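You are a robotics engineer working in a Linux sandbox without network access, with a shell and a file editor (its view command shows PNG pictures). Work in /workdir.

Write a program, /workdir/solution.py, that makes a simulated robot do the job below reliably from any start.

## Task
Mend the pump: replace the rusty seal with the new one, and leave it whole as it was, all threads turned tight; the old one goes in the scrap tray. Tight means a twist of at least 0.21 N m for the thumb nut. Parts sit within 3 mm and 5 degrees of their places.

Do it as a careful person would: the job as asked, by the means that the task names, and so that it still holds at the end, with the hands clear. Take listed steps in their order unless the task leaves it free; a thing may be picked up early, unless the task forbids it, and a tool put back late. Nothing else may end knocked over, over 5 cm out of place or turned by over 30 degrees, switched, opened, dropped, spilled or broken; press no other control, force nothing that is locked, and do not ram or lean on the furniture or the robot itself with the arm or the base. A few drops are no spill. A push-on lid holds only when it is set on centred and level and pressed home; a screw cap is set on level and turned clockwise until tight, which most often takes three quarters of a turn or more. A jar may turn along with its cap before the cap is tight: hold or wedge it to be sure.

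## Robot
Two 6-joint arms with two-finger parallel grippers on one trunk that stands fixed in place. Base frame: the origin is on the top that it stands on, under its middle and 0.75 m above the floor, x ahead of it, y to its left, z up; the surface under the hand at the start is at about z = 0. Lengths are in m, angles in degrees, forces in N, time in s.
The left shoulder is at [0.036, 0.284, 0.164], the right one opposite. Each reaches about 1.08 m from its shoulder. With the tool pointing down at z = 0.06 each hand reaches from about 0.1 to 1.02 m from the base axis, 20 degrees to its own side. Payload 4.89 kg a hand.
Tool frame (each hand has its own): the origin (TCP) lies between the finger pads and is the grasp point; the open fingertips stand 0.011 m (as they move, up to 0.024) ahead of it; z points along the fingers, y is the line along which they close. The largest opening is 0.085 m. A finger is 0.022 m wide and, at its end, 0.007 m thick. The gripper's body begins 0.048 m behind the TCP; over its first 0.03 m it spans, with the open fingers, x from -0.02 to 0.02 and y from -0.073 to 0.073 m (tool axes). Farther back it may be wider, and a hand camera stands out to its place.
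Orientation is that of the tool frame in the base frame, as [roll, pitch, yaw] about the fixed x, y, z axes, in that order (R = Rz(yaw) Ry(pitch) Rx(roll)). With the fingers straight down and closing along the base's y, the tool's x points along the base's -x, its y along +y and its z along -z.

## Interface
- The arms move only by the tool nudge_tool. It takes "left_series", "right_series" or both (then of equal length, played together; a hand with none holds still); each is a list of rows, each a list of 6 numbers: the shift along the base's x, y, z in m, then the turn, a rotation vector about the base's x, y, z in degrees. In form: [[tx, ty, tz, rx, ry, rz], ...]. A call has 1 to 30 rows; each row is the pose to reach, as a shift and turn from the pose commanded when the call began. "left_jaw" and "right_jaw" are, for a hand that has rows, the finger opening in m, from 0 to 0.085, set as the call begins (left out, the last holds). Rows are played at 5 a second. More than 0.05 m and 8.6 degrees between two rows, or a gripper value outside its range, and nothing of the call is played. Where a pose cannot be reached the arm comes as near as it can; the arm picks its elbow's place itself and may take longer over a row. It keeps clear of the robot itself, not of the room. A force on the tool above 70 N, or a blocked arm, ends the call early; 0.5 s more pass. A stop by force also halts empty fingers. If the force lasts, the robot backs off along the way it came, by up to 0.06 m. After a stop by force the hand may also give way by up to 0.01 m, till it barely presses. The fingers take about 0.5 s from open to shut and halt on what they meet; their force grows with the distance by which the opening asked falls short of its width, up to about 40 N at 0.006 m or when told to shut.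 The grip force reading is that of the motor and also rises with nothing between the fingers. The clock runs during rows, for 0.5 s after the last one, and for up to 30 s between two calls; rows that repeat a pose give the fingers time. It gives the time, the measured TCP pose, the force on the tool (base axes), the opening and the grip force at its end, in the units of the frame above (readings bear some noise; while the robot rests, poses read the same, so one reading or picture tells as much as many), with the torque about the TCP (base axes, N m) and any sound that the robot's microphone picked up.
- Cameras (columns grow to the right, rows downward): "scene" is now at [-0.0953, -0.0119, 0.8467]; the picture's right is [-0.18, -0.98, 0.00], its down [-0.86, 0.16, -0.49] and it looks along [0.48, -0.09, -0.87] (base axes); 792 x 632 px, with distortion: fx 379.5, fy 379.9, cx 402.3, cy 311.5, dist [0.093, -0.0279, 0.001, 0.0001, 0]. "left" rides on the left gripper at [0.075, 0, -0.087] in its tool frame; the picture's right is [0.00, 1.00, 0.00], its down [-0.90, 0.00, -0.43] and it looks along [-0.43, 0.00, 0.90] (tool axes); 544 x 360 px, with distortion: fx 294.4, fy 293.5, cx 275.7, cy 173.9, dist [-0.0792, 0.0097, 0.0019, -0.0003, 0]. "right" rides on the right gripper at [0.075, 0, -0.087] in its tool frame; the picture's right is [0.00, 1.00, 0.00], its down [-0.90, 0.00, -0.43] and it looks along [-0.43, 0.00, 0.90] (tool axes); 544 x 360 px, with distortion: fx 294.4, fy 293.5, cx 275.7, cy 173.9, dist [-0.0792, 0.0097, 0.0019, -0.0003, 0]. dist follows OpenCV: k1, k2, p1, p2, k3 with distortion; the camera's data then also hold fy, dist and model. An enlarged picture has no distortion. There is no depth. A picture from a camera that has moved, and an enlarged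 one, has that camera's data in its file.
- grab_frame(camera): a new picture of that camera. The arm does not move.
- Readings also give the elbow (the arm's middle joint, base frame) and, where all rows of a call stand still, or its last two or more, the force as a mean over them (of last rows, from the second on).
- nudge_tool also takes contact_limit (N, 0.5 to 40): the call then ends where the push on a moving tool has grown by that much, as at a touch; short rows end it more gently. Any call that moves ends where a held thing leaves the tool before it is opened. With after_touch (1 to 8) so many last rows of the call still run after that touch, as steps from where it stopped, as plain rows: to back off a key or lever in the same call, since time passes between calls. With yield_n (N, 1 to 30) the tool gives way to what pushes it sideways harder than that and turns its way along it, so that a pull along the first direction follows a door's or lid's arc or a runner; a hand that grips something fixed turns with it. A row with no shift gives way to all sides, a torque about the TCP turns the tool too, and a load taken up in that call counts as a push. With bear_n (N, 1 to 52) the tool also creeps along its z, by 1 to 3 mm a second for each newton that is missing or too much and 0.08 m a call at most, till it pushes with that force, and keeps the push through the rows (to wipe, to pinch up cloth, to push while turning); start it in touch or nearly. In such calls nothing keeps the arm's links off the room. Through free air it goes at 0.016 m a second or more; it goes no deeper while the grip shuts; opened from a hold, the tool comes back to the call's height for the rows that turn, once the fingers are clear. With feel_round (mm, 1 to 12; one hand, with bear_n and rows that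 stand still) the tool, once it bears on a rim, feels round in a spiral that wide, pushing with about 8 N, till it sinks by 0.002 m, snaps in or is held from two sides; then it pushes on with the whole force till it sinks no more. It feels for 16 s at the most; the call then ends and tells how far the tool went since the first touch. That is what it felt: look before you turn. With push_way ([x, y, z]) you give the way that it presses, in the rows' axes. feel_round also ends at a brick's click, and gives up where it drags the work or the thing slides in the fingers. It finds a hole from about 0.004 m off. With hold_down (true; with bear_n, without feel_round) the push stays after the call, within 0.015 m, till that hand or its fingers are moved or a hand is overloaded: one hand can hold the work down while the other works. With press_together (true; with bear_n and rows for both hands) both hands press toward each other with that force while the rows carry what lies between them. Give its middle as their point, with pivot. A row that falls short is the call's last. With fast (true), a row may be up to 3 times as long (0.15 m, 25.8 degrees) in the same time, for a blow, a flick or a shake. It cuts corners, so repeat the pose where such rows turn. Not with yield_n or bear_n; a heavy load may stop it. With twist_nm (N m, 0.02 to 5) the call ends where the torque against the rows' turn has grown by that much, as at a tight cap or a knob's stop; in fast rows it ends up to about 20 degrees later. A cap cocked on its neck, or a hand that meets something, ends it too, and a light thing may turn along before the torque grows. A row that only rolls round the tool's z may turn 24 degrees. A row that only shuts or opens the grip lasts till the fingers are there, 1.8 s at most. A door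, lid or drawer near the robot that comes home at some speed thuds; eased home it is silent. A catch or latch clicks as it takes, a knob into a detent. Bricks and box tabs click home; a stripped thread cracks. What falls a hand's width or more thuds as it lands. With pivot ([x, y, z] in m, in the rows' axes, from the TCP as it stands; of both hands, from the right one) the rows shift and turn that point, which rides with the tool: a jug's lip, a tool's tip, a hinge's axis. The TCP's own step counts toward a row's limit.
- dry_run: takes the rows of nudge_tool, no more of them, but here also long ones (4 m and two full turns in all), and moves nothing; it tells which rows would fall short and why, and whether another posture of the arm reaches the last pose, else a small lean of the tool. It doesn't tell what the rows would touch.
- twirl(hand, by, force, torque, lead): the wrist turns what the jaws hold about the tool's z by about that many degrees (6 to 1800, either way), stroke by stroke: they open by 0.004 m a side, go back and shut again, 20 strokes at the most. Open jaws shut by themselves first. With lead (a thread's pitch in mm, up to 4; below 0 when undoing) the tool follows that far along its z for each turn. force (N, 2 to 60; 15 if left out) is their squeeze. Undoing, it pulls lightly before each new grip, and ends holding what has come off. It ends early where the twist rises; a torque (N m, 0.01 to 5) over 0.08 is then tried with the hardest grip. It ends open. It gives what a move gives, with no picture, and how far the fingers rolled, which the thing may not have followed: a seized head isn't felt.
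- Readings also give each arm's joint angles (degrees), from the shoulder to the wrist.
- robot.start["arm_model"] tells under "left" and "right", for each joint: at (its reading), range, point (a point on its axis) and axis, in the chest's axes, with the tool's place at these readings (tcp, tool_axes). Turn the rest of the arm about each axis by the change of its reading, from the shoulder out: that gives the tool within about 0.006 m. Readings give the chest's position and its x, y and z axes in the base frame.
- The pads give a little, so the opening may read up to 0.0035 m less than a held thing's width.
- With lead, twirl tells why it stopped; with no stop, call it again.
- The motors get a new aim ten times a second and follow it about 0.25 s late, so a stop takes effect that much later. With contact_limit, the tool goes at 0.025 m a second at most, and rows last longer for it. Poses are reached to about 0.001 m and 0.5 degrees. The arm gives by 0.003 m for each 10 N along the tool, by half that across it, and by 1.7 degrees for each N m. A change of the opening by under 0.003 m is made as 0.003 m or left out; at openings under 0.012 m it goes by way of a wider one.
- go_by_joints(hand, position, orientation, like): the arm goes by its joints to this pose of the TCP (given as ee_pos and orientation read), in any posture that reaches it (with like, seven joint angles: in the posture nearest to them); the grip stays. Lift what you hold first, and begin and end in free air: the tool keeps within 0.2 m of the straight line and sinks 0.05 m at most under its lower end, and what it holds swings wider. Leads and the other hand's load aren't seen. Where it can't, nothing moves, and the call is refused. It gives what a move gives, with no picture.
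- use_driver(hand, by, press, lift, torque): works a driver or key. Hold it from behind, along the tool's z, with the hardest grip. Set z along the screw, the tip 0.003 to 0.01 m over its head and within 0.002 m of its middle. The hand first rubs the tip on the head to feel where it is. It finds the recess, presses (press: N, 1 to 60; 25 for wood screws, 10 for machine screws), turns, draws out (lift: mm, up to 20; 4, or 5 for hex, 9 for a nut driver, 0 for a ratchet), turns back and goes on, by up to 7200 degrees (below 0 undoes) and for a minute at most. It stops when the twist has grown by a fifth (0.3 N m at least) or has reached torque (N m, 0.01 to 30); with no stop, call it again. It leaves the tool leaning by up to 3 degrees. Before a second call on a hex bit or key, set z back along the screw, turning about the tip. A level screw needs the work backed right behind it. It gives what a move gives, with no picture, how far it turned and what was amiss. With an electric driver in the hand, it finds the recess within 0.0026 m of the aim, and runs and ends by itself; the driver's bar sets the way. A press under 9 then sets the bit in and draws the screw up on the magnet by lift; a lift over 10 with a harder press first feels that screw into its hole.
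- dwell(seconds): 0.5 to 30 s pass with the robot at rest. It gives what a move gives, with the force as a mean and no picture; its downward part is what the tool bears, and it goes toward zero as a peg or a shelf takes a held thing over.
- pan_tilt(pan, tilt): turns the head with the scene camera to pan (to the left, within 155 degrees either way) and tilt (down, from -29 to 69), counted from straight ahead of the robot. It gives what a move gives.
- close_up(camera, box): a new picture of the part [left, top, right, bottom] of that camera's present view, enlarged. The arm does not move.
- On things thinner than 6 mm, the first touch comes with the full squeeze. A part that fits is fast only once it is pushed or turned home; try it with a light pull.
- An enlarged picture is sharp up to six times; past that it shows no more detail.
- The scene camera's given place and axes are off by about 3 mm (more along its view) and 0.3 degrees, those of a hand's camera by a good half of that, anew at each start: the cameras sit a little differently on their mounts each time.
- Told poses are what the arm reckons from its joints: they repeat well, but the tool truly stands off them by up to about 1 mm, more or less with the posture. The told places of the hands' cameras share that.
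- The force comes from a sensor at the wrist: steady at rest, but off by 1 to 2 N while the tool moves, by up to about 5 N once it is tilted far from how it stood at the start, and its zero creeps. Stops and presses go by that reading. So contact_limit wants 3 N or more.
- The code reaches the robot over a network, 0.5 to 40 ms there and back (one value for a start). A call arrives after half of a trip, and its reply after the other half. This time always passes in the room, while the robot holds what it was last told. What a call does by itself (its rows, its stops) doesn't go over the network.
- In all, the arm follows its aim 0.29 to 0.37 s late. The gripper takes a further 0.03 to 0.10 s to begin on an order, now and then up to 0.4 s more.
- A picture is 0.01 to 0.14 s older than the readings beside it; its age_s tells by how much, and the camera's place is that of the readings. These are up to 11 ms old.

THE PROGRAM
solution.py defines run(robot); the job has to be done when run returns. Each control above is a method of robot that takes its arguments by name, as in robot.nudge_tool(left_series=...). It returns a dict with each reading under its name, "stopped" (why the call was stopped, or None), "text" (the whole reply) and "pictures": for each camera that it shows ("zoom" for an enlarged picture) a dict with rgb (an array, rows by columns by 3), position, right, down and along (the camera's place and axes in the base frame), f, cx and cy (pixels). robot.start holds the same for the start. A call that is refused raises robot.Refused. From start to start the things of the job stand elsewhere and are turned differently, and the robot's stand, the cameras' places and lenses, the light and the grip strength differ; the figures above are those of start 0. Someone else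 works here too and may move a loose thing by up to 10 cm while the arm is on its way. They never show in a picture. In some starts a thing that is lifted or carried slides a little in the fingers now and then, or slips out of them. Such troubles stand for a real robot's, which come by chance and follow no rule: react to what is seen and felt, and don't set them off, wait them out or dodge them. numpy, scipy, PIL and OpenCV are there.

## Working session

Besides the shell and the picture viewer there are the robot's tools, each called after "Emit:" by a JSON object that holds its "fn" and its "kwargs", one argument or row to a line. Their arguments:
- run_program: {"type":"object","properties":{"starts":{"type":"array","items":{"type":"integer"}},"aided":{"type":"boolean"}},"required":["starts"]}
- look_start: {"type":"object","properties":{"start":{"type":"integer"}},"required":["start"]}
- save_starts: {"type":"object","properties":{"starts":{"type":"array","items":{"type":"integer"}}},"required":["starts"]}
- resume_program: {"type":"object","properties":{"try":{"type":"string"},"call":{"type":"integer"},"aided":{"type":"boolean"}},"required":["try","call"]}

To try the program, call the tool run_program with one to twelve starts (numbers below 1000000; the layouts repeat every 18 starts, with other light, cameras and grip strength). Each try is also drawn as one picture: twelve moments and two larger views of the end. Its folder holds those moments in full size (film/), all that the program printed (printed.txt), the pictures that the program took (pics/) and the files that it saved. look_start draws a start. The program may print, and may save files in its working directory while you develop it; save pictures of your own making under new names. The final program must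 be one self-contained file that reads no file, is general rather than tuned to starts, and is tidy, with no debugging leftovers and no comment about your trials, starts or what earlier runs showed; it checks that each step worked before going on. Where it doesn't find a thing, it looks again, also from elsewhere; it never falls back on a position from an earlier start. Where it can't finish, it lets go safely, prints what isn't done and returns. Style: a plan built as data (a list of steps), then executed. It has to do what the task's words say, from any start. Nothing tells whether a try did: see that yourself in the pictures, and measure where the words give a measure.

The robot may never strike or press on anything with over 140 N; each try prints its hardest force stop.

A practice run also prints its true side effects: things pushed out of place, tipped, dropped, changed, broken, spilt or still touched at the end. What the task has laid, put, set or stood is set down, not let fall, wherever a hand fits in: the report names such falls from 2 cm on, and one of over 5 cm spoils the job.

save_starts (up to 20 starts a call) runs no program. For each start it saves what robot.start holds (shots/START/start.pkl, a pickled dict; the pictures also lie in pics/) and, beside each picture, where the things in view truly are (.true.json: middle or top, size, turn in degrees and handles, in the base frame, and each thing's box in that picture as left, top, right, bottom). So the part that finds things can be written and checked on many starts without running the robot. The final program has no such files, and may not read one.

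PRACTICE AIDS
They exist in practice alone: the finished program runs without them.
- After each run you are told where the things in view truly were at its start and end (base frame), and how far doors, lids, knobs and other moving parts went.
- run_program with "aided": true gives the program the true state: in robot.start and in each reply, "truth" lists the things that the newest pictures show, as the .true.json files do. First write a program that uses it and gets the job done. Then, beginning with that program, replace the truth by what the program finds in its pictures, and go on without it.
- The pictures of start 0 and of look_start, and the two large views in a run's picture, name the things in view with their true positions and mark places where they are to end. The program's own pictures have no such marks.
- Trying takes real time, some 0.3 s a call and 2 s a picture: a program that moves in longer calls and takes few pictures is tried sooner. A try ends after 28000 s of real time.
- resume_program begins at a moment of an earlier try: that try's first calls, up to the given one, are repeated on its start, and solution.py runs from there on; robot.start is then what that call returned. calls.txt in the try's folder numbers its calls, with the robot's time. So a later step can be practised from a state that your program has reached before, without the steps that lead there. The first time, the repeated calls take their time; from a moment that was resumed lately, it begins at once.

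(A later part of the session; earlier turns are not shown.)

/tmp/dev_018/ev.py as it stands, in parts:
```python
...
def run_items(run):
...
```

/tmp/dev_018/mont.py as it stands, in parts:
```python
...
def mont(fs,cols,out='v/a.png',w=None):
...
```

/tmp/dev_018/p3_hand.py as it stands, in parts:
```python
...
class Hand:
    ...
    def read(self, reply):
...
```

```bash
cd /workdir; cat dev/vis.py | head -80; sed -n '/INJECT drop nut 1/,/SKIP/p' runs/018_start509/log.txt | grep -E "picture|sightings|confirm|PRINT|chose" | cut -c1-170 | head -70
```

```text
import sys; sys.path.insert(0,'/workdir/dev')
from replay import *; from mont import mont
import json
exec(open('/workdir/dev/p1_geom.py').read()); exec(open('/workdir/dev/p2_vision.py').read())
NOM=Pose(np.array([0.075,0,-0.087]),np.array([[0,1,0],[-0.9022,0,-0.4313],[-0.4313,0,0.9022]]).T)
I=Pose(np.zeros(3))
def mkview(p,gap=0.085,mount=I):
    v=View(p,NOM,mount,gap); v.raw=p['rgb']; return v
def views_of(run,mount=I):
    out=[]; gap=0.085
    for n,a,o in load(run):
        if 'right_finger_gap' in o: gap=o['right_finger_gap']
        if n in('grab_frame','close_up'):
            p=list(o['pictures'].values())[0]
            if p['file'] is None: break
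            v=mkview(rgb(p),gap,mount); v.things=things(o); out.append(v)
    return out
def file_view(f,gap,mount=I):
    p=json.load(open(f[:-4]+'.json')); p['file']=f; return mkview(rgb(p),gap,mount)
def overlay(v,bodies,scale=2,others=(),mask=False):
    im=cv2.resize(v.raw[:,:,::-1],None,fx=scale,fy=scale,interpolation=cv2.INTER_CUBIC)
    if mask:
        uu,vv=np.meshgrid(np.arange(0,544,4.),np.arange(0,360,4.)); d=np.stack([(uu-v.middle[0])/v.focal[0],(vv-v.middle[1])/v.focal[1],np.ones_like(uu)],-1)
        P=v.camera.apply(d.reshape(-1,3)*0.3)
        for u in v.project(P[~v.shows(P)]): cv2.circle(im,tuple(((u+0.5)*scale).astype(int).tolist()),1,(255,0,255),-1)
    for shape,pose in bodies:
        P,N=visible_edges(v,shape,pose,others)
        for u in v.project(P): cv2.circle(im,tuple((((u+0.5)*scale-0.5)*16).astype(int).tolist()),16,(0,255,0),-1,cv2.LINE_AA,4)
    return im
def three(*row,yaw=0.):
    return [(*(62*heading(a+yaw)[:2]),*row) for a in (0.,120.,240.)]
def circle_fit(items,shape,k,which,top,reach=0.001,free=(1,1),others=()):
    """items: (view,pose); fit radius/height of one circle of ring(s) k; returns r,z (mm), mean distinctness"""
    ks=np.atleast_1d(k); r=shape[ks[0],2 if which=='o' else 3]; z=shape[ks[0],5 if top else 4]; r0,z0=r,z
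    for it in range(3):
        A,b,w=[],[],[]
        for v,pose in items:
          for k in ks:
            out=heading(np.linspace(0,360,90,endpoint=False)); c=at_height(shape[k],0)
            seen=in_sight(v,pose.apply(c+r0*out+z0*UP),[(shape,pose),*others])
            P=pose.apply(c+r*out+z*UP)[seen]; o=out[seen]@pose.R.T
            if len(P)<3: continue
            N=unit(np.cross(unit(P-v.camera.p),np.cross(UP,o))); off,d=edge_offsets(v,P,N,reach)
            A.append(np.c_[(N*o).sum(1)*free[0],N[:,2]*free[1]]); b.append(off); w.append(d)
        if not A: return None
        A,b,w=np.vstack(A),np.concatenate(b),np.concatenate(w); x=np.zeros(2)
        for _ in range(6):
            ww=w/(1+((b-A@x)/0.0003)**2); x=np.linalg.solve(A.T@(A*ww[:,None])+0.05*np.eye(2),A.T@(ww*b))
        r+=x[0]; z+=x[1]
    return round(r*1000,2),round(z*1000,2),round(float(w.mean()),2),round(float(np.median(np.abs(b-A@x)))*1000,2),len(b)
def all_truth(run):
    T={}
    for n,a,o in load(run):
        for x in things(o): T.setdefault(x['name'],x)
    lay=int(run.split('start')[-1])%18
    for f in glob.glob(f'/workdir/shots/{lay}/pics/*.true.json'):
        t=json.load(open(f))
        for x in (t['things'] if isinstance(t,dict) else t): T.setdefault(x['name'],x)
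    return T
PRINT unscrew nut 1: the nut 1 slipped out of the fingers
  #95 picture 14 close_up {'camera': 'right', 'box': [109, 45, 440, 264]}
  #99 picture 15 close_up {'camera': 'right', 'box': [109, 46, 440, 265]}
  #104 picture 16 grab_frame {'camera': 'right'}
  #108 picture 17 grab_frame {'camera': 'right'}
  #112 picture 18 grab_frame {'camera': 'right'}
  #116 picture 19 grab_frame {'camera': 'right'}
   sightings nut 1 [[383.5, -599.5, 10.0], [149.5, -596.5, 10.0]]
   chose [345.9, -599.5, 113.4] yaw 180 lean 20 dry 36
   chose [386.8, -637.0, 113.4] yaw -85 lean 20 dry 38
  #124 picture 20 close_up {'camera': 'right', 'box': [183, 90, 367, 212]}
   chose [402.3, -566.9, 113.4] yaw 60 lean 20 dry 41
  #130 picture 21 close_up {'camera': 'right', 'box': [183, 90, 367, 212]}
   confirm nut 1 False [368.7, -620.4, 31.0] tilt 126.1 yaw -108.5 share 0.31 n 254 col 0.11 TRUE [0.262, -0.094, 0.012] tilt 0 yaw -112.0
   chose [178.0, -596.5, 116.3] yaw 180 lean 15 dry 46
  #138 picture 22 close_up {'camera': 'right', 'box': [182, 89, 366, 211]}
   chose [168.3, -629.1, 113.4] yaw -60 lean 20 dry 49
  #145 picture 23 close_up {'camera': 'right', 'box': [183, 89, 368, 211]}
   chose [180.3, -574.9, 113.4] yaw 35 lean 20 dry 52
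  #150 picture 24 close_up {'camera': 'right', 'box': [183, 89, 367, 211]}
   confirm nut 1 False [154.9, -589.0, 7.0] tilt 61.4 yaw 155.9 share 0.22 n 346 col 0.00 TRUE [0.262, -0.094, 0.012] tilt 0 yaw -112.0
  #155 picture 25 grab_frame {'camera': 'right'}
  #159 picture 26 grab_frame {'camera': 'right'}
  #163 picture 27 grab_frame {'camera': 'right'}
  #167 picture 28 grab_frame {'camera': 'right'}
   sightings nut 1 [[95.5, -686.5, 10.0], [410.5, -686.5, 10.0], [122.5, -602.5, 10.0]]
   chose [139.5, -686.5, 174.2] yaw 180 lean 15 dry 75
   chose [124.6, -736.9, 169.7] yaw -60 lean 20 dry 78
   chose [143.1, -653.2, 169.7] yaw 35 lean 20 dry 86
   chose [372.9, -686.5, 113.4] yaw 180 lean 20 dry 88
  #199 picture 29 close_up {'camera': 'right', 'box': [182, 89, 366, 211]}
   chose [413.8, -724.0, 113.4] yaw -85 lean 20 dry 91
  #204 picture 30 close_up {'camera': 'right', 'box': [183, 89, 367, 210]}
   chose [429.3, -653.9, 113.4] yaw 60 lean 20 dry 94
  #210 picture 31 close_up {'camera': 'right', 'box': [183, 89, 367, 211]}
   confirm nut 1 False [384.3, -712.0, 23.9] tilt 46.7 yaw 147.4 share 0.24 n 304 col 0.13 TRUE [0.262, -0.094, 0.012] tilt 0 yaw -112.0
   chose [88.4, -618.4, 113.4] yaw -155 lean 20 dry 97
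   chose [141.3, -635.1, 113.4] yaw -60 lean 20 dry 99
  #217 picture 32 close_up {'camera': 'right', 'box': [182, 89, 366, 211]}
   chose [153.3, -580.9, 113.4] yaw 35 lean 20 dry 102
  #222 picture 33 close_up {'camera': 'right', 'box': [183, 90, 367, 212]}
   confirm nut 1 False [128.3, -594.1, 8.0] tilt 61.3 yaw 155.7 share 0.29 n 229 col 0.00 TRUE [0.262, -0.094, 0.012] tilt 0 yaw -112.0
   sightings nut 1 []
  #231 picture 34 grab_frame {'camera': 'right'}
  #235 picture 35 grab_frame {'camera': 'right'}
  #239 picture 36 grab_frame {'camera': 'right'}
  #243 picture 37 grab_frame {'camera': 'right'}
   sightings nut 1 [[164.5, -695.5, 10.0], [461.5, -689.5, 10.0]]
   chose [164.5, -695.5, 120.0] yaw 180 lean 0 dry 119
   chose [183.3, -728.1, 113.4] yaw -60 lean 20 dry 121
  #255 picture 38 close_up {'camera': 'right', 'box': [183, 89, 367, 211]}
   chose [183.3, -662.9, 113.4] yaw 60 lean 20 dry 124
  #260 picture 39 close_up {'camera': 'right', 'box': [183, 89, 367, 211]}
   confirm nut 1 False [165.1, -717.9, 28.6] tilt 110.0 yaw 73.5 share 0.31 n 239 col 0.45 TRUE [0.262, -0.094, 0.012] tilt 0 yaw -112.0
   chose [423.9, -689.5, 113.4] yaw 180 lean 20 dry 127
  #265 picture 40 close_up {'camera': 'right', 'box': [183, 88, 368, 210]}
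   chose [464.8, -727.0, 113.4] yaw -85 lean 20 dry 130
  #270 picture 41 close_up {'camera': 'right', 'box': [183, 89, 367, 211]}
   chose [480.3, -656.9, 113.4] yaw 60 lean 20 dry 133
  #276 picture 42 close_up {'camera': 'right', 'box': [183, 89, 367, 211]}
   confirm nut 1 False [463.5, -713.0, 23.2] tilt 46.4 yaw 147.3 share 0.23 n 341 col 0.12 TRUE [0.262, -0.094, 0.012] tilt 0 yaw -112.0
  #281 picture 43 grab_frame {'camera': 'right'}
  #285 picture 44 grab_frame {'camera': 'right'}
  #289 picture 45 grab_frame {'camera': 'right'}
  #293 picture 46 grab_frame {'camera': 'right'}
   sightings nut 1 [[236.5, -599.5, 10.0], [482.5, -602.5, 10.0], [287.5, -599.5, 10.0]]
   chose [236.5, -599.5, 120.0] yaw 180 lean 0 dry 144
  #300 picture 47 close_up {'camera': 'right', 'box': [183, 90, 367, 212]}
   chose [236.5, -599.5, 120.0] yaw -60 lean 0 dry 147
  #306 picture 48 close_up {'camera': 'right', 'box': [183, 90, 367, 211]}
```

```bash
cd /workdir; cat dev/mont.py; cat > /tmp/a.py <<'E'
exec(open('/workdir/dev/ev.py').read())
view,items=run_items('018_start509')
mont([view(k).raw[:,:,::-1] for k in (16,17,18,19,25,26)],2)
E
python /tmp/a.py
```

```text
import sys,cv2,numpy as np
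def mont(fs,cols,out='v/a.png',w=None):
    ims=[]
    for f in fs:
        im=cv2.imread(f) if isinstance(f,str) else f
        if w: im=cv2.resize(im,(w,int(w*im.shape[0]/im.shape[1])),interpolation=cv2.INTER_AREA)
        if isinstance(f,str): cv2.putText(im,f.split('/')[-1][:-4],(5,15),0,0.5,(255,255,255),1)
        ims.append(im)
    H=max(i.shape[0] for i in ims); W=max(i.shape[1] for i in ims)
    ims=[np.pad(i,((0,H-i.shape[0]),(0,W-i.shape[1]),(0,0))) for i in ims]
    while len(ims)%cols: ims.append(np.zeros_like(ims[0]))
    cv2.imwrite(out,np.vstack([np.hstack(ims[i:i+cols]) for i in range(0,len(ims),cols)]))
if __name__=='__main__': mont(sys.argv[2:],int(sys.argv[1]))
```

View /workdir/v/a.png

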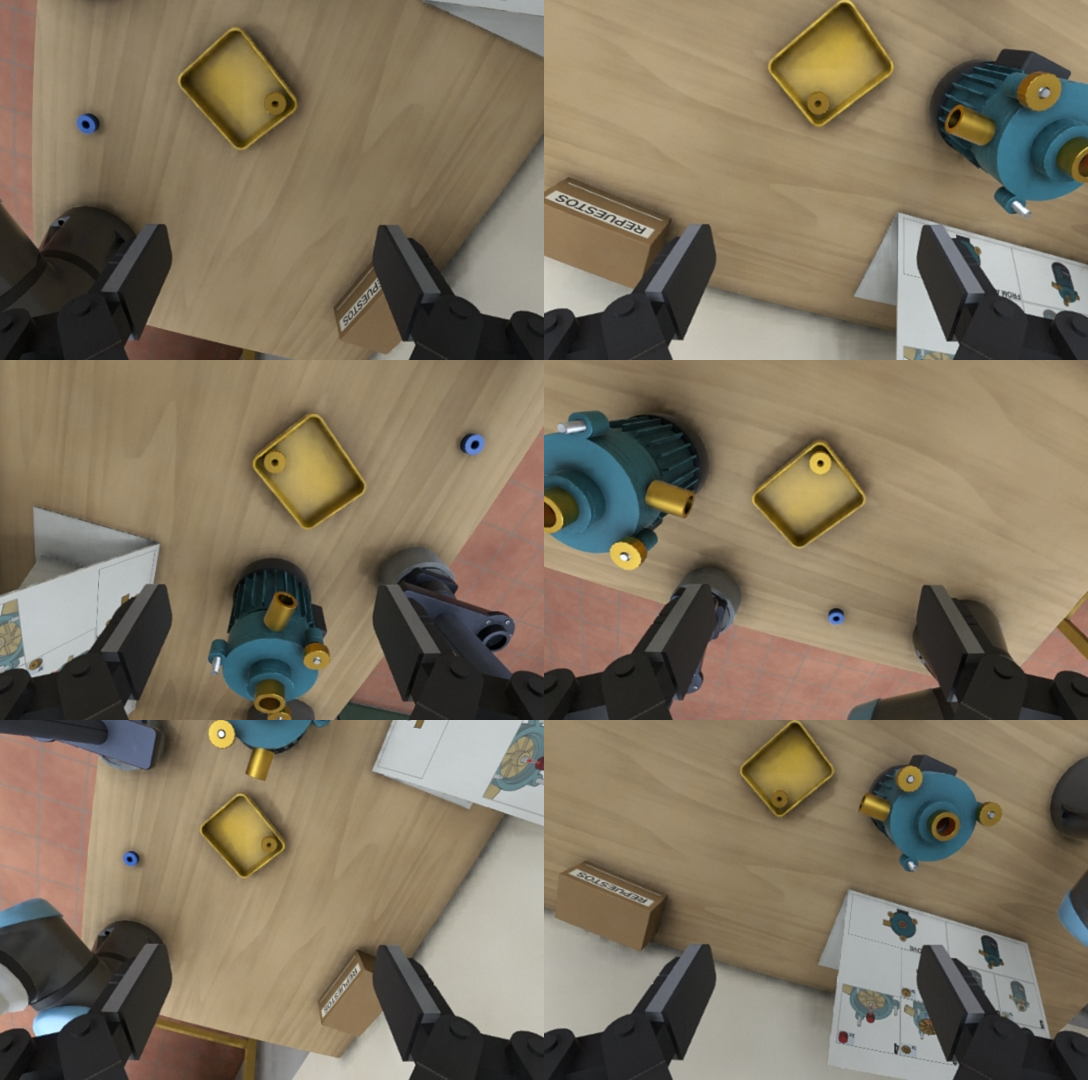

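```bash
cd /workdir; grep -n "PRINT\|INJECT" runs/018_start508/log.txt | cut -c1-160; n=$(grep -n -m1 "no clear way" runs/018_start508/log.txt | cut -d: -f1); sed -n "$((n-45)),$((n+12))p" runs/018_start508/log.txt | grep -v picture | cut -c1-200
```

```text
83:INJECT drop nut 1 [170.1, -272.4, 31.5] tilt 20
88:PRINT unscrew nut 1: the nut 1 slipped out of the fingers
158:PRINT SKIP unscrew nut 1: the nut 1 was not found
160:PRINT unscrew nut 2: there is no clear way for the arm
170:PRINT unscrew nut 2: there is no clear way for the arm
180:PRINT unscrew nut 2: there is no clear way for the arm
190:PRINT SKIP unscrew nut 2: there is no clear way for the arm
192:PRINT unscrew nut 3: there is no clear way for the arm
202:PRINT unscrew nut 3: there is no clear way for the arm
212:PRINT unscrew nut 3: there is no clear way for the arm
222:PRINT SKIP unscrew nut 3: there is no clear way for the arm
   chose [369.3, -708.1, 113.4] yaw -35 lean 20 dry 46
  #133 t=199(8s) r nudge n=20 {} | p [0.3687, -0.7027, 0.1158] o [-166.2, 11.7, 22.0] F [-0.8, 0.1, 0.2] T [-0.02, -0.11, -0.03] gap 0.0853 0.2 q6 104.4
  #134 t=201(4s) r nudge n=8 {} | p [0.3692, -0.7082, 0.1159] o [-180.0, 19.9, -35.0] F [-0.6, 0.9, -0.3] T [-0.12, -0.05, -0.01] gap 0.0853 0.1 q6 159.2
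  #135 t=202(2s) r nudge n=2 {'right_jaw': 0.085} | p [0.3691, -0.7079, 0.1138] o [-180.0, 19.9, -35.0] F [-0.7, 0.8, 0.2] T [-0.13, -0.09, 0.01] gap 0.0853 0.1 q6 159.1
   chose [357.3, -653.9, 113.4] yaw 60 lean 20 dry 49
  #140 t=206(5s) r nudge n=14 {} | p [0.3574, -0.6534, 0.1136] o [-179.9, 20.1, 60.1] F [0.0, -0.9, 0.1] T [0.13, -0.02, -0.03] gap 0.0853 0.1 q6 72.6
   confirm nut 1 False [323.8, -716.8, 31.1] tilt 90.1 yaw 156.2 share 0.34 n 336 col 0.27 TRUE [0.174, -0.261, 0.012] tilt 0 yaw -82.0
   chose [273.9, -623.5, 113.4] yaw 180 lean 20 dry 52
  #145 t=222(7s) r nudge n=22 {} | p [0.2739, -0.6235, 0.1135] o [179.9, 20.0, 180.0] F [0.6, -0.6, -0.7] T [0.12, 0.04, 0.01] gap 0.0853 0.2 q6 -90.9
   chose [342.3, -645.1, 113.4] yaw -35 lean 20 dry 55
  #150 t=228(11s) r nudge n=24 {} | p [0.3248, -0.6396, 0.1135] o [-169.2, 3.9, 21.9] F [-0.4, 0.1, -0.3] T [-0.02, -0.05, -0.02] gap 0.0853 0.0 q6 98.0
  #151 t=230(4s) r nudge n=9 {} | p [0.3421, -0.6452, 0.113] o [-179.9, 20.1, -35.0] F [-1.0, 0.4, -0.1] T [-0.08, -0.12, -0.05] gap 0.0853 0.0 q6 160.6
   chose [330.3, -590.9, 113.4] yaw 60 lean 20 dry 58
  #156 t=234(6s) r nudge n=14 {} | p [0.33, -0.5908, 0.1134] o [-179.9, 19.9, 60.1] F [-0.1, -0.4, 0.1] T [0.08, -0.02, -0.02] gap 0.0853 0.2 q6 77.2
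   confirm nut 1 False [298.3, -646.9, 28.5] tilt 61.8 yaw 167.3 share 0.24 n 328 col 0.10 TRUE [0.174, -0.261, 0.012] tilt 0 yaw -82.0
   chose [72.9, -659.5, 113.4] yaw 180 lean 20 dry 61
  dry (row 20: the arm would meet the robot's body; short by 0.007 m and 3.0 degrees; another posture of the arm reaches the last pose)
   chose [129.3, -692.1, 113.4] yaw -60 lean 20 dry 63
  #163 t=250(6s) r nudge n=18 {} | p [0.1294, -0.6918, 0.114] o [179.9, 19.8, -59.8] F [-0.4, 0.6, -0.2] T [-0.06, -0.06, -0.02] gap 0.0853 0.0 q6 147.5
   chose [110.5, -659.5, 120.0] yaw 60 lean 0 dry 66
  #168 t=251(2s) r nudge n=2 {} | p [0.1295, -0.6915, 0.1203] o [179.9, 19.8, -59.7] F [-0.2, 0.5, -0.5] T [-0.04, -0.03, -0.04] gap 0.0853 0.1 q6 147.4
  #169 t=256(8s) r nudge n=19 {} | p [0.1108, -0.6602, 0.1194] o [-179.9, 0.0, 60.1] F [-0.5, 0.2, -0.6] T [-0.02, -0.08, -0.01] gap 0.0853 0.1 q6 8.8
   confirm nut 1 False [107.8, -661.2, 18.1] tilt 47.6 yaw 168.4 share 0.29 n 225 col 0.00 TRUE [0.174, -0.261, 0.012] tilt 0 yaw -82.0
  dry (row 8: the arm can't take that pose from this posture; short by 0.023 m and 4.0 degrees; another posture of the arm reaches the last pose)
  dry (row 8: the arm can't take that pose from this posture; short by 0.021 m and 7.0 degrees; another posture of the arm reaches the last pose)
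  dry (row 8: the arm can't take that pose from this posture; short by 0.021 m and 10.0 degrees; another posture of the arm reaches the last pose)
  dry (row 8: the arm can't take that pose from this posture; short by 0.024 m and 12.0 degrees; another posture of the arm reaches the last pose)
   sightings nut 1 []
  dry (row 6: the arm can't take that pose from this posture; short by 0.028 m and 4.0 degrees; another posture of the arm reaches the last pose)
  dry (row 6: the arm can't take that pose from this posture; short by 0.029 m and 0.0 degrees; another posture of the arm reaches the last pose)
  dry (row 6: the arm can't take that pose from this posture; short by 0.029 m and 3.0 degrees; another posture of the arm reaches the last pose)
  dry (row 6: the arm can't take that pose from this posture; short by 0.027 m and 7.0 degrees; another posture of the arm reaches the last pose)
   sightings nut 1 []
   sightings nut 1 []
   sightings nut 1 []
PRINT SKIP unscrew nut 1: the nut 1 was not found
STEP unscrew nut 2
PRINT unscrew nut 2: there is no clear way for the arm
  dry (row 6: the arm can't take that pose from this posture; short by 0.011 m and 6.0 degrees; another posture of the arm reaches the last pose)
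  dry (row 6: the arm can't take that pose from this posture; short by 0.011 m and 7.0 degrees; another posture of the arm reaches the last pose)
   pump False [195.0, 99.9] yaw 7.99 share 0.00 worst 0.00 n 0 views 0 
  dry (row 6: the arm can't take that pose from this posture; short by 0.01 m and 7.0 degrees; another posture of the arm reaches the last pose)
  dry (row 6: the arm can't take that pose from this posture; short by 0.011 m and 6.0 degrees; another posture of the arm reaches the last pose)
  dry (row 6: the arm can't take that pose from this posture; short by 0.012 m and 6.0 degrees; another posture of the arm reaches the last pose)
  dry (row 6: the arm can't take that pose from this posture; short by 0.012 m and 5.0 degrees; another posture of the arm reaches the last pose)
   find_pump False ([195.0, 99.9, 0.0], -0.013283316522502498)
STEP unscrew nut 2
PRINT unscrew nut 2: there is no clear way for the arm
  dry (row 6: the arm can't take that pose from this posture; short by 0.011 m and 6.0 degrees; another posture of the arm reaches the last pose)
  dry (row 6: the arm can't take that pose from this posture; short by 0.011 m and 7.0 degrees; another posture of the arm reaches the last pose)
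```

```bash
cd /workdir; grep -n "tray True\|INJECT\|PRINT" runs/018_start500/log.txt | cut -c1-140; grep -n "tray True" runs/018_start503/log.txt
```

```text
15:   tray True ([206.0, -174.0, 0.0], 68.00000000000001)
193:INJECT drop nut 3 [68.4, 18.8, 133.8] tilt 45
198:PRINT unscrew nut 3: the nut 3 slipped out of the fingers
311:PRINT SKIP unscrew nut 3: the nut 3 was not found
334:INJECT drop cover [224.6, -439.6, 115.8] tilt 100
339:PRINT take off the cover: the cover slipped out of the fingers
341:PRINT take off the cover: the arm stopped (stopped in row 3 (right hand): the held thing left the tool; the commanded pose is now the me
381:PRINT take off the cover: the fingers could not get about the cover
471:PRINT take out the diffuser: the arm stopped (a pose was out of reach)
517:INJECT drop shaft cap [161.3, 14.9, 173.3] tilt 45
522:PRINT pull off the shaft cap: the shaft cap slipped out of the fingers
554:PRINT pull off the shaft cap: the fingers could not get about the shaft cap
585:PRINT pull off the shaft cap: the fingers could not get about the shaft cap
616:PRINT pull off the shaft cap: the fingers could not get about the shaft cap
647:PRINT SKIP pull off the shaft cap: the fingers could not get about the shaft cap
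672:INJECT drop impeller [274.0, -328.2, 112.1] tilt 100
677:PRINT take out the impeller: the impeller slipped out of the fingers
766:   tray True ([206.0, -166.0, 0.0], 68.00000000000001)
787:INJECT drop rusty seal [148.9, 20.7, 171.3] tilt 0
792:PRINT put the rusty seal in the scrap tray: the rusty seal slipped out of the fingers
808:   tray True ([206.0, -166.0, 0.0], 68.00000000000001)
871:   tray True ([206.0, -166.0, 0.0], 68.00000000000001)
1083:   tray True ([206.0, -166.0, 0.0], 68.00000000000001)
1088:PRINT The pump is mended.
15:   tray True ([206.0, -234.0, 0.0], 88.0)
1148:   tray True ([210.0, -246.0, 0.0], 88.0)
1190:   tray True ([206.0, -246.0, 0.0], 92.0)
1251:   tray True ([206.0, -246.0, 0.0], 92.0)
1518:   tray True ([206.0, -246.0, 0.0], 92.0)
```

```bash
cd /workdir; cat dev/drops.py; ls runs | cut -d_ -f1 | uniq -c | tr '\n' ' '; for b in 012 013 014 015 016 017 018; do python dev/drops.py $b 2>/dev/null | grep -v -i inject | cut -c1-170; done | head -90
```

```text
import sys,re,glob
for r in sorted(sum((glob.glob(f'/workdir/runs/{a}_*') for a in sys.argv[1:]),[])):
    L=open(r+'/log.txt').read().split('\n'); pump=None; print('==',r[-3:])
    idx=[i for i,l in enumerate(L) if 'slipped out' in l and l.startswith('PRINT') and 'SKIP' not in l]
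    for n,i in enumerate(idx):
        pump=[re.search(r'\[(\S+), (\S+)\]',l).groups() for l in L[:i] if l.startswith('   pump True')][-1]
        inj=[l for l in L[max(i-6,0):i] if l.startswith('INJECT')]
        name=re.search(r'the ([a-z 0-9]+) slipped',L[i].split(': ')[-1])[1]
        seg=L[i+1:idx[n+1] if n+1<len(idx) else None]
        task=L[i][6:].split(':')[0]
        end=next((k for k,l in enumerate(seg) if l.startswith('STEP') and task not in l),len(seg)); seg=seg[:end]
        t=next((re.search(r'TRUE.*',l)[0] for l in seg if 'confirm '+name in l and 'TRUE' in l),'')
        c=next((re.search(r'\[.*?\] tilt \S+',l)[0] for l in seg if 'confirm '+name+' True' in l),'')
        pr=[l.split(': ')[-1].replace('the '+name,'') if 'SKIP' not in l else 'SKIP' for l in seg if l.startswith('PRINT')]
        at=re.search(r'\[.*',inj[0])[0] if inj else 'REAL'
        print(' ',name,'at',at.replace(', ',' '),'pump',*[p[:3] for p in pump],'->',c.replace(', ',' '),t.replace(', ',' ').split(' yaw')[0],sorted(set(pr)))
      1 002       1 003       1 004       1 005       4 006       7 007       3 008      12 009      12 010      12 011       6 012      12 013       6 014      12 015      12 016      12 017      12 018 == rt0
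== t11
== t14
== rt2
  cover at REAL pump 194 100 -> [487.5 -53.3 0.0] tilt 0.0 TRUE [0.497 -0.053 0.022] tilt 0 []
== t21
  nut 2 at REAL pump 194 149 -> [163.7 203.5 168.7] tilt 1.2 TRUE [0.164 0.204 0.177] tilt 0 []
== rt5
== 109
  nut 1 at [338.7 -57.6 222.1] pump 195 50. -> [338.7 -58.2 0.0] tilt 0.0 TRUE [0.338 -0.058 0.008] tilt 0 []
  diffuser at [194.7 49.9 174.4] pump 195 50. -> [194.7 49.8 147.0] tilt 0.2 TRUE [0.195 0.05 0.158] tilt 0 []
  impeller at [195.3 49.7 176.8] pump 195 50. -> [195.5 49.9 137.0] tilt 0.2 TRUE [0.195 0.05 0.147] tilt 0 []
  impeller at [195.3 49.7 159.6] pump 195 50. -> [195.5 49.9 136.9] tilt 0.2 TRUE [0.195 0.05 0.147] tilt 0 []
== 112
  nut 1 at [256.6 99.6 204.4] pump 194 100 -> [257.4 100.1 169.0] tilt 2.6 TRUE [0.257 0.1 0.177] tilt 0 []
  nut 1 at [288.3 45.4 223.1] pump 194 100 -> [287.4 45.7 0.0] tilt 0.0 TRUE [0.288 0.046 0.008] tilt 0 []
  nut 3 at [163.8 46.0 201.3] pump 194 100 -> [164.0 46.5 168.7] tilt 0.8 TRUE [0.164 0.046 0.177] tilt 0 []
  shaft cap at [194.7 99.6 204.0] pump 194 100 -> [195.2 100.3 158.8] tilt 4.5 TRUE [0.195 0.1 0.166] tilt 0 []
  rusty seal at [194.8 100.3 169.9] pump 194 100 -> [195.2 100.0 124.9] tilt 0.7 TRUE [0.195 0.1 0.131] tilt 0 []
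== 114
  nut 1 at [256.1 99.3 216.6] pump 194 99. -> [256.3 99.5 168.5] tilt 1.3 TRUE [0.257 0.1 0.177] tilt 0 []
  nut 1 at [287.6 44.8 221.6] pump 194 99. -> [287.7 44.6 0.0] tilt 0.0 TRUE [0.289 0.045 0.008] tilt 0 []
  nut 2 at [197.7 89.8 246.3] pump 194 99. -> [197.5 89.9 198.0] tilt 0.7 TRUE [0.198 0.09 0.206] tilt 0 []
  nut 2 at [197.7 89.8 234.1] pump 194 99. -> [197.6 90.0 197.8] tilt 0.6 TRUE [0.198 0.091 0.206] tilt 0 []
  nut 2 at [251.0 -11.9 248.3] pump 194 99. -> [250.5 -10.9 0.0] tilt 0.0 TRUE [0.251 -0.011 0.008] tilt 0 []
== 115
  nut 2 at [163.7 152.9 211.4] pump 195 99. -> [163.9 153.5 168.8] tilt 1.0 TRUE [0.164 0.154 0.177] tilt 0 []
  nut 2 at [163.7 152.6 222.4] pump 194 99. -> [164.0 153.6 168.6] tilt 1.0 TRUE [0.164 0.154 0.177] tilt 0 []
  nut 3 at [163.8 45.9 221.8] pump 194 99. -> [164.0 45.9 168.6] tilt 0.7 TRUE [0.164 0.046 0.177] tilt 0 []
  cover at [194.3 100.0 176.6] pump 194 99. -> [195.1 100.0 153.5] tilt 0.2 TRUE [0.204 0.1 0.176] tilt 0 []
  diffuser at [194.5 99.8 186.8] pump 194 99. -> [195.7 99.6 146.7] tilt 0.2 TRUE [0.196 0.1 0.158] tilt 0 []
== 116
  nut 3 at REAL pump 194 99. -> [379.3 -149.7 0.0] tilt 0.0 TRUE [0.38 -0.15 0.008] tilt 0 []
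  diffuser at [195.1 99.6 187.9] pump 194 99. -> [195.0 99.8 146.5] tilt 0.3 TRUE [0.195 0.1 0.158] tilt 0 []
  impeller at [194.8 99.3 171.8] pump 194 99. -> [195.0 99.4 136.5] tilt 0.3 TRUE [0.195 0.1 0.147] tilt 0 []
  rusty seal at [194.5 99.8 169.5] pump 194 99. -> [194.5 99.6 124.5] tilt 0.2 TRUE [0.195 0.1 0.131] tilt 0 []
  rusty seal at [208.9 -83.1 223.2] pump 194 99. -> [208.1 -83.3 12.4] tilt 1.3 TRUE [0.208 -0.083 0.018] tilt 0 []
  impeller at [337.9 -234.2 49.8] pump 194 99. -> [339.1 -234.2 0.0] tilt 0.0 TRUE [0.339 -0.234 0.01] tilt 0 []
  nut 2 at REAL pump 195 100 -> [291.6 -41.2 15.9] tilt 179.0 TRUE [0.292 -0.041 0.008] tilt 180 []
  nut 3 at REAL pump 195 100 ->   []
== 117
  shaft cap at [195.4 99.9 193.2] pump 195 100 -> [195.9 100.3 158.4] tilt 4.1 TRUE [0.195 0.1 0.166] tilt 0 []
  shaft cap at [195.8 100.4 193.6] pump 195 100 -> [196.0 99.8 158.4] tilt 4.1 TRUE [0.195 0.1 0.166] tilt 0 []
  shaft cap at [196.2 99.6 197.9] pump 195 100 -> [195.7 100.0 158.1] tilt 0.7 TRUE [0.195 0.1 0.166] tilt 0 []
  impeller at [195.6 100.7 167.5] pump 195 100 -> [195.2 100.3 136.8] tilt 0.4 TRUE [0.195 0.1 0.147] tilt 0 []
  impeller at [195.5 100.3 177.0] pump 195 100 -> [195.4 100.3 136.6] tilt 0.4 TRUE [0.195 0.1 0.147] tilt 0 []
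== 118
  nut 1 at [326.9 -23.3 221.4] pump 194 100 -> [360.3 6.8 15.8] tilt 179.6 TRUE [0.36 0.006 0.008] tilt 180 []
  cover at [194.5 100.0 241.0] pump 194 100 -> [194.5 100.5 153.6] tilt 0.2 TRUE [0.204 0.1 0.176] tilt 0 []
  impeller at [194.8 100.1 181.1] pump 194 100 -> [194.6 100.5 136.8] tilt 0.2 TRUE [0.195 0.1 0.147] tilt 0 []
  impeller at [194.7 100.1 166.7] pump 194 100 -> [194.0 100.2 136.8] tilt 0.2 TRUE [0.195 0.1 0.147] tilt 0 []
  new seal at [321.6 -1.8 167.3] pump 194 100 -> [323.2 -5.6 0.0] tilt 0.0 TRUE [0.324 -0.006 0.006] tilt 0 []
== 120
  nut 1 at [256.9 99.8 206.9] pump 195 100 -> [257.3 100.1 168.6] tilt 1.2 TRUE [0.257 0.1 0.177] tilt 0 []
  diffuser at [281.9 -57.9 207.9] pump 195 99. -> [281.5 -57.3 0.0] tilt 0.0 TRUE [0.281 -0.057 0.011] tilt 0 []
  rusty seal at [198.2 62.7 225.0] pump 195 99. ->  TRUE [0.194 0.081 0.131] tilt 180 ['SKIP']
  new seal at [458.2 -185.7 45.1] pump 195 100 ->  TRUE [0.487 -0.178 0.006] tilt 180 ['SKIP']
  impeller at [337.7 -234.1 20.4] pump 195 100 -> [338.6 -233.7 0.0] tilt 0.0 TRUE [0.338 -0.234 0.01] tilt 0 []
== 121
  nut 1 at [288.8 81.7 221.5] pump 194 150 -> [287.7 82.5 0.0] tilt 0.0 TRUE [0.288 0.082 0.008] tilt 0 []
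  nut 1 at [287.0 82.2 44.5] pump 194 150 -> [288.0 82.6 0.0] tilt 0.0 TRUE [0.288 0.082 0.008] tilt 0 []
  cover at [194.8 149.9 179.3] pump 194 150 -> [194.6 150.1 153.4] tilt 0.1 TRUE [0.204 0.15 0.176] tilt 0 []
  cover at [195.1 149.8 193.1] pump 194 150 -> [195.0 150.1 153.6] tilt 0.1 TRUE [0.204 0.15 0.176] tilt 0 []
  diffuser at [195.0 150.2 186.5] pump 194 150 -> [195.0 150.3 147.0] tilt 0.1 TRUE [0.195 0.15 0.158] tilt 0 []
== 123
  nut 1 at [261.4 141.4 222.2] pump 194 150 -> [308.3 257.4 0.0] tilt 0.0 TRUE [0.309 0.257 0.008] tilt 0 []
  nut 2 at [164.1 203.5 208.5] pump 194 150 -> [164.0 204.1 168.4] tilt 1.1 TRUE [0.164 0.204 0.177] tilt 0 []
  nut 2 at [163.7 203.4 211.4] pump 194 150 -> [164.0 204.1 168.5] tilt 1.3 TRUE [0.164 0.204 0.177] tilt 0 []
  cover at [194.4 149.7 178.6] pump 194 150 -> [194.6 150.2 153.5] tilt 0.1 TRUE [0.204 0.15 0.176] tilt 0 []
  cover at [194.6 149.9 178.0] pump 194 150 -> [194.8 150.3 153.4] tilt 0.1 TRUE [0.204 0.15 0.176] tilt 0 []
== 124
  nut 3 at [164.2 -3.7 217.7] pump 194 50. -> [164.0 -3.4 168.7] tilt 0.7 TRUE [0.164 -0.004 0.177] tilt 0 []
  diffuser at [330.5 -24.3 246.9] pump 195 50. -> [329.8 -40.9 0.0] tilt 0.0 TRUE [0.33 -0.041 0.011] tilt 0 []
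  diffuser at [330.5 -41.0 44.8] pump 194 50. -> [329.4 -40.2 0.0] tilt 0.0 TRUE [0.33 -0.04 0.011] tilt 0 []
  diffuser at [329.4 -40.2 162.3] pump 194 50. -> [328.8 -39.3 0.0] tilt 0.0 TRUE [0.329 -0.039 0.011] tilt 0 []
  shaft cap at [313.4 -66.4 88.8] pump 194 50. -> [379.7 -50.9 14.2] tilt 179.2 TRUE [0.38 -0.051 0.007] tilt 180 ['SKIP', 'the fingers did not get hold of ']
== 125
  nut 3 at [230.2 -13.3 222.0] pump 194 99. -> [421.5 153.6 0.0] tilt 0.0 TRUE [0.421 0.154 0.008] tilt 0 []
  nut 3 at [419.4 145.0 26.2] pump 194 100 -> [419.5 144.6 0.0] tilt 0.0 TRUE [0.419 0.145 0.008] tilt 0 []
  cover at [228.0 81.8 279.2] pump 195 100 -> [400.9 -88.3 43.6] tilt 179.9 TRUE [0.394 -0.083 0.022] tilt 180 ['SKIP', 'the fingers cannot get at ', 'the fingers did not
  shaft cap at [194.3 100.0 208.1] pump 194 100 -> [194.7 100.0 158.1] tilt 0.8 TRUE [0.195 0.1 0.166] tilt 0 []
  shaft cap at [298.2 -41.7 211.5] pump 195 100 -> [344.5 26.1 14.2] tilt 178.9 TRUE [0.345 0.026 0.007] tilt 180 ['the fingers did not get hold of ']
== 112
  nut 2 at REAL pump 194 100 -> [164.0 154.0 168.6] tilt 1.0 TRUE [0.164 0.154 0.177] tilt 0 [' is not where it was', 'PRINT The pump is mended.']
== 116
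== 117
== 121
== 123
== rt2
== 198
```

```bash
cd /workdir; python dev/drops.py 009 010 011 012 013 014 015 016 017 018 2>/dev/null | grep "REAL" | cut -c1-150; echo; for b in 009 010 011 012 013 014 015 016 017 018; do python dev/drops.py $b 2>/dev/null | grep -c REAL; done | tr '\n' ' '; grep -h -i "slid\|slip\|fell\|drop" runs/016*/printed.txt | cut -c1-200 | head -20
```

```text
  cover at REAL pump 194 100 -> [487.5 -53.3 0.0] tilt 0.0 TRUE [0.497 -0.053 0.022] tilt 0 []
  nut 2 at REAL pump 194 149 -> [163.7 203.5 168.7] tilt 1.2 TRUE [0.164 0.204 0.177] tilt 0 []
  nut 3 at REAL pump 194 99. -> [379.3 -149.7 0.0] tilt 0.0 TRUE [0.38 -0.15 0.008] tilt 0 []
  nut 2 at REAL pump 195 100 -> [291.6 -41.2 15.9] tilt 179.0 TRUE [0.292 -0.041 0.008] tilt 180 []
  nut 3 at REAL pump 195 100 ->   []
  nut 2 at REAL pump 194 100 -> [164.0 154.0 168.6] tilt 1.0 TRUE [0.164 0.154 0.177] tilt 0 [' is not where it was', 'PRINT The pump is mended.']
  cover at REAL pump 195 49. -> [474.6 -26.5 0.0] tilt 0.0 TRUE [0.483 -0.026 0.022] tilt 0 []
  cover at REAL pump 195 49. -> [474.2 -26.4 0.0] tilt 0.0 TRUE [0.483 -0.026 0.022] tilt 0 []
  nut 2 at REAL pump 195 100 -> [164.4 154.0 168.5] tilt 1.1 TRUE [0.164 0.154 0.177] tilt 0 []
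  nut 1 at REAL pump 195 100 -> [369.3 -97.5 0.0] tilt 0.0 TRUE [0.369 -0.098 0.008] tilt 0 []
  nut 1 at REAL pump 194 99. -> [256.7 99.7 168.8] tilt 0.6 TRUE [0.257 0.1 0.177] tilt 0 []
  nut 1 at REAL pump 194 99. -> [362.4 -103.4 0.0] tilt 0.0 TRUE [0.363 -0.103 0.008] tilt 0 []
  nut 3 at REAL pump 194 99. -> [369.4 -100.7 0.0] tilt 0.0 TRUE [0.37 -0.101 0.008] tilt 0 []
  impeller at REAL pump 194 100 -> [215.4 53.6 153.6] tilt 0.4  []
  nut 1 at REAL pump 194 100 -> [323.0 -15.4 0.0] tilt 0.0  []
  nut 1 at REAL pump 194 100 -> [309.2 22.1 15.8] tilt 178.6  []
  nut 2 at REAL pump 194 149 -> [300.4 -97.1 0.0] tilt 0.0  []
  nut 1 at REAL pump 194 99. -> [256.8 100.1 168.7] tilt 1.3  []
  nut 1 at REAL pump 194 99. -> [256.8 99.7 168.9] tilt 1.3  []
  impeller at REAL pump 194 99. -> [194.4 99.7 136.7] tilt 0.2 TRUE [0.195 0.1 0.147] tilt 0 []
  nut 3 at REAL pump 195 99. -> [332.9 -107.7 0.0] tilt 0.0 TRUE [0.333 -0.107 0.008] tilt 0 []
  nut 1 at REAL pump 194 149 -> [335.3 -25.8 0.0] tilt 0.0  []
  nut 3 at REAL pump 195 99. -> [164.3 45.9 168.6] tilt 1.4 TRUE [0.164 0.046 0.177] tilt 0 []
  cover at REAL pump 194 98. -> [403.2 11.6 0.0] tilt 0.0 TRUE [0.412 0.017 0.022] tilt 0 []
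  nut 1 at REAL pump 194 98. -> [350.0 -65.3 0.0] tilt 0.0 TRUE [0.351 -0.064 0.008] tilt 0 []
  nut 2 at REAL pump 195 100 -> [368.3 -95.4 0.0] tilt 0.0 TRUE [0.368 -0.095 0.008] tilt 0 [' did not go into its place']
  nut 2 at REAL pump 195 100 -> [348.9 -71.3 0.0] tilt 0.0 TRUE [0.349 -0.071 0.008] tilt 0 []
  nut 2 at REAL pump 146 50. -> [322.4 -145.6 0.0] tilt 0.0 TRUE [0.321 -0.146 0.008] tilt 0 []
  nut 2 at REAL pump 194 149 -> [163.7 203.3 168.7] tilt 1.0 TRUE [0.164 0.204 0.177] tilt 0 []
  nut 1 at REAL pump 194 149 -> [378.2 -90.5 13.2] tilt 90.1 TRUE [0.384 -0.085 0.013] tilt 90 []
  nut 1 at REAL pump 194 149 -> [368.4 -96.3 0.0] tilt 0.0 TRUE [0.369 -0.096 0.008] tilt 0 []
  cover at REAL pump 195 50. -> [194.8 49.8 153.5] tilt 0.2 TRUE [0.204 0.049 0.176] tilt 0 []
  nut 3 at REAL pump 196 99. -> [165.1 45.8 168.8] tilt 0.6 TRUE [0.164 0.046 0.177] tilt 0 []
  nut 3 at REAL pump 196 99. -> [280.6 -35.4 0.0] tilt 0.0 TRUE [0.28 -0.035 0.008] tilt 0 []
  nut 3 at REAL pump 196 99. -> [280.8 -35.8 0.0] tilt 0.0 TRUE [0.28 -0.035 0.008] tilt 0 []
  diffuser at REAL pump 196 99. -> [470.5 -99.5 0.0] tilt 0.0 TRUE [0.47 -0.099 0.011] tilt 0 []
  diffuser at REAL pump 193 99. -> [193.7 99.5 146.8] tilt 0.1 TRUE [0.195 0.1 0.158] tilt 0 []
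  impeller at REAL pump 195 100 -> [240.6 -79.2 0.0] tilt 0.0 TRUE [0.24 -0.08 0.01] tilt 0 [' did not go into its place', 'SKIP']

0 0 0 2 3 1 7 6 12 7 take out the impeller: the impeller slipped out of the fingers
screw nut 1 tight: the nut 1 slipped out of the fingers
unscrew nut 2: the nut 2 slipped out of the fingers
unscrew nut 1: the nut 1 slipped out of the fingers
```

```bash
cd /workdir; for r in 500 507 509; do n=$(grep -n -m1 "out of reach" runs/018_start$r/log.txt | cut -d: -f1); echo == $r; sed -n "$((n-6)),$((n+1))p" runs/018_start$r/log.txt | grep -v picture | cut -c1-190; done; for r in 505 507 509; do echo == $r;  grep -n "PRINT\|INJECT" runs/018_start$r/log.txt | grep -i cover | cut -c1-140; done
```

```text
== 500
  #525 t=794(10s) r nudge n=11 {'contact_limit': 15} | p [0.1451, -0.0, 0.2291] o [179.9, -0.1, 180.0] F [-0.5, -0.4, -0.9] T [0.04, -0.09, 0.0] gap 0.0378 34.7 q6 60.3
   chose [274.9, -377.4, 106.9] yaw -60 lean 100 dry 189
  #528 t=797(8s) r nudge n=7 {} | p [0.1454, 0.0001, 0.4542] o [179.9, -0.2, 180.0] F [-0.7, -0.3, -0.6] T [0.02, -0.11, 0.0] gap 0.0378 34.6 q6 60.2
  #529 t=804(21s) r nudge n=30 {} | p [0.2633, -0.3433, 0.4533] o [-46.0, -83.6, -13.6] F [-0.2, -2.4, -2.0] T [0.07, 0.12, -0.22] gap 0.0378 34.5 q6 3.4
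  #530 t=805(6s) r nudge n=4 {} | p [0.2745, -0.3772, 0.4544] o [0.4, -80.0, -60.3] F [-0.4, -2.4, -2.4] T [0.1, 0.16, -0.26] gap 0.0378 34.5 q6 -2.3
  #531 t=807(8s) r nudge n=10 {} | p [0.2796, -0.3785, 0.2376] o [-4.3, -79.2, -55.6] F [16.7, -8.8, 12.1] T [0.11, 0.59, -0.12] gap 0.0374 34.4 q6 -1.7
PRINT take out the diffuser: the arm stopped (a pose was out of reach)
STEP take out the diffuser
== 507
  #772 t=1068(9s) r nudge n=13 {} | p [0.2476, -0.2311, 0.3001] o [179.8, -0.1, -69.8] F [-0.9, -0.1, 0.1] T [0.03, -0.15, 0.01] gap 0.085 0.0 q6 -95.0
   sightings diffuser [[245.5, -233.5, 10.0], [-87.5, -494.5, 10.0], [-183.5, -449.5, 10.0]]
   chose [207.9, -233.5, 113.4] yaw 180 lean 20 dry 350
  #777 t=1075(12s) r nudge n=17 {} | p [0.2082, -0.2339, 0.3002] o [-180.0, 19.7, 179.8] F [0.7, 0.6, 0.9] T [-0.04, 0.1, -0.01] gap 0.085 0.1 q6 26.5
  #778 t=1076(6s) r nudge n=6 {'right_jaw': 0.085} | p [0.2075, -0.2337, 0.1164] o [-179.9, 19.7, 179.9] F [0.7, 0.4, 1.3] T [-0.01, 0.14, 0.02] gap 0.085 0.1 q6 26.6
PRINT take out the diffuser: the arm stopped (a pose was out of reach)
  #781 t=1078(5s) r nudge n=5 {} | p [0.2076, -0.2333, 0.2603] o [179.9, 19.9, 179.9] F [0.7, 0.4, 1.1] T [-0.04, 0.11, -0.02] gap 0.085 0.0 q6 26.7
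== 509
   grasped diffuser [0.5, 0.1, 32.1] tilt 179.9
  #581 t=893(12s) r nudge n=10 {'contact_limit': 15} | p [0.1949, 0.0992, 0.2294] o [-180.0, -0.1, -179.9] F [-0.6, -0.6, -0.4] T [0.07, -0.08, -0.02] gap 0.038 38.0 q6 60.9
   chose [139.7, -242.0, 106.9] yaw 0 lean 100 dry 224
  #584 t=897(9s) r nudge n=8 {} | p [0.1955, 0.0989, 0.4792] o [-179.9, -0.1, -179.9] F [-0.8, -0.5, -0.5] T [0.06, -0.11, 0.0] gap 0.038 37.7 q6 60.8
  #585 t=901(12s) r nudge n=18 {} | p [0.1398, -0.2416, 0.4794] o [-0.7, -80.0, 0.7] F [-2.7, -1.0, -1.8] T [-0.02, 0.15, -0.19] gap 0.038 37.7 q6 -1.2
  #586 t=903(5s) r nudge n=11 {} | p [0.1433, -0.2388, 0.2682] o [-2.7, -78.7, 2.2] F [10.8, 12.9, 22.1] T [-0.17, 0.59, -0.35] gap 0.0372 36.2 q6 -1.1
PRINT take out the diffuser: the arm stopped (a pose was out of reach)
STEP take out the diffuser
== 505
233:INJECT drop cover [324.7, -392.9, 116.3] tilt 100
238:PRINT take off the cover: the cover slipped out of the fingers
== 507
496:INJECT drop cover [288.5, -303.6, 116.1] tilt 100
501:PRINT take off the cover: the cover slipped out of the fingers
503:PRINT take off the cover: the arm stopped (stopped in row 3 (right hand): the held thing left the tool; the commanded pose is now the me
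== 509
415:INJECT drop cover [392.1, -272.3, 116.2] tilt 100
420:PRINT take off the cover: the cover slipped out of the fingers
422:PRINT take off the cover: the arm stopped (stopped in row 2 (right hand): the held thing left the tool; the commanded pose is now the me
```

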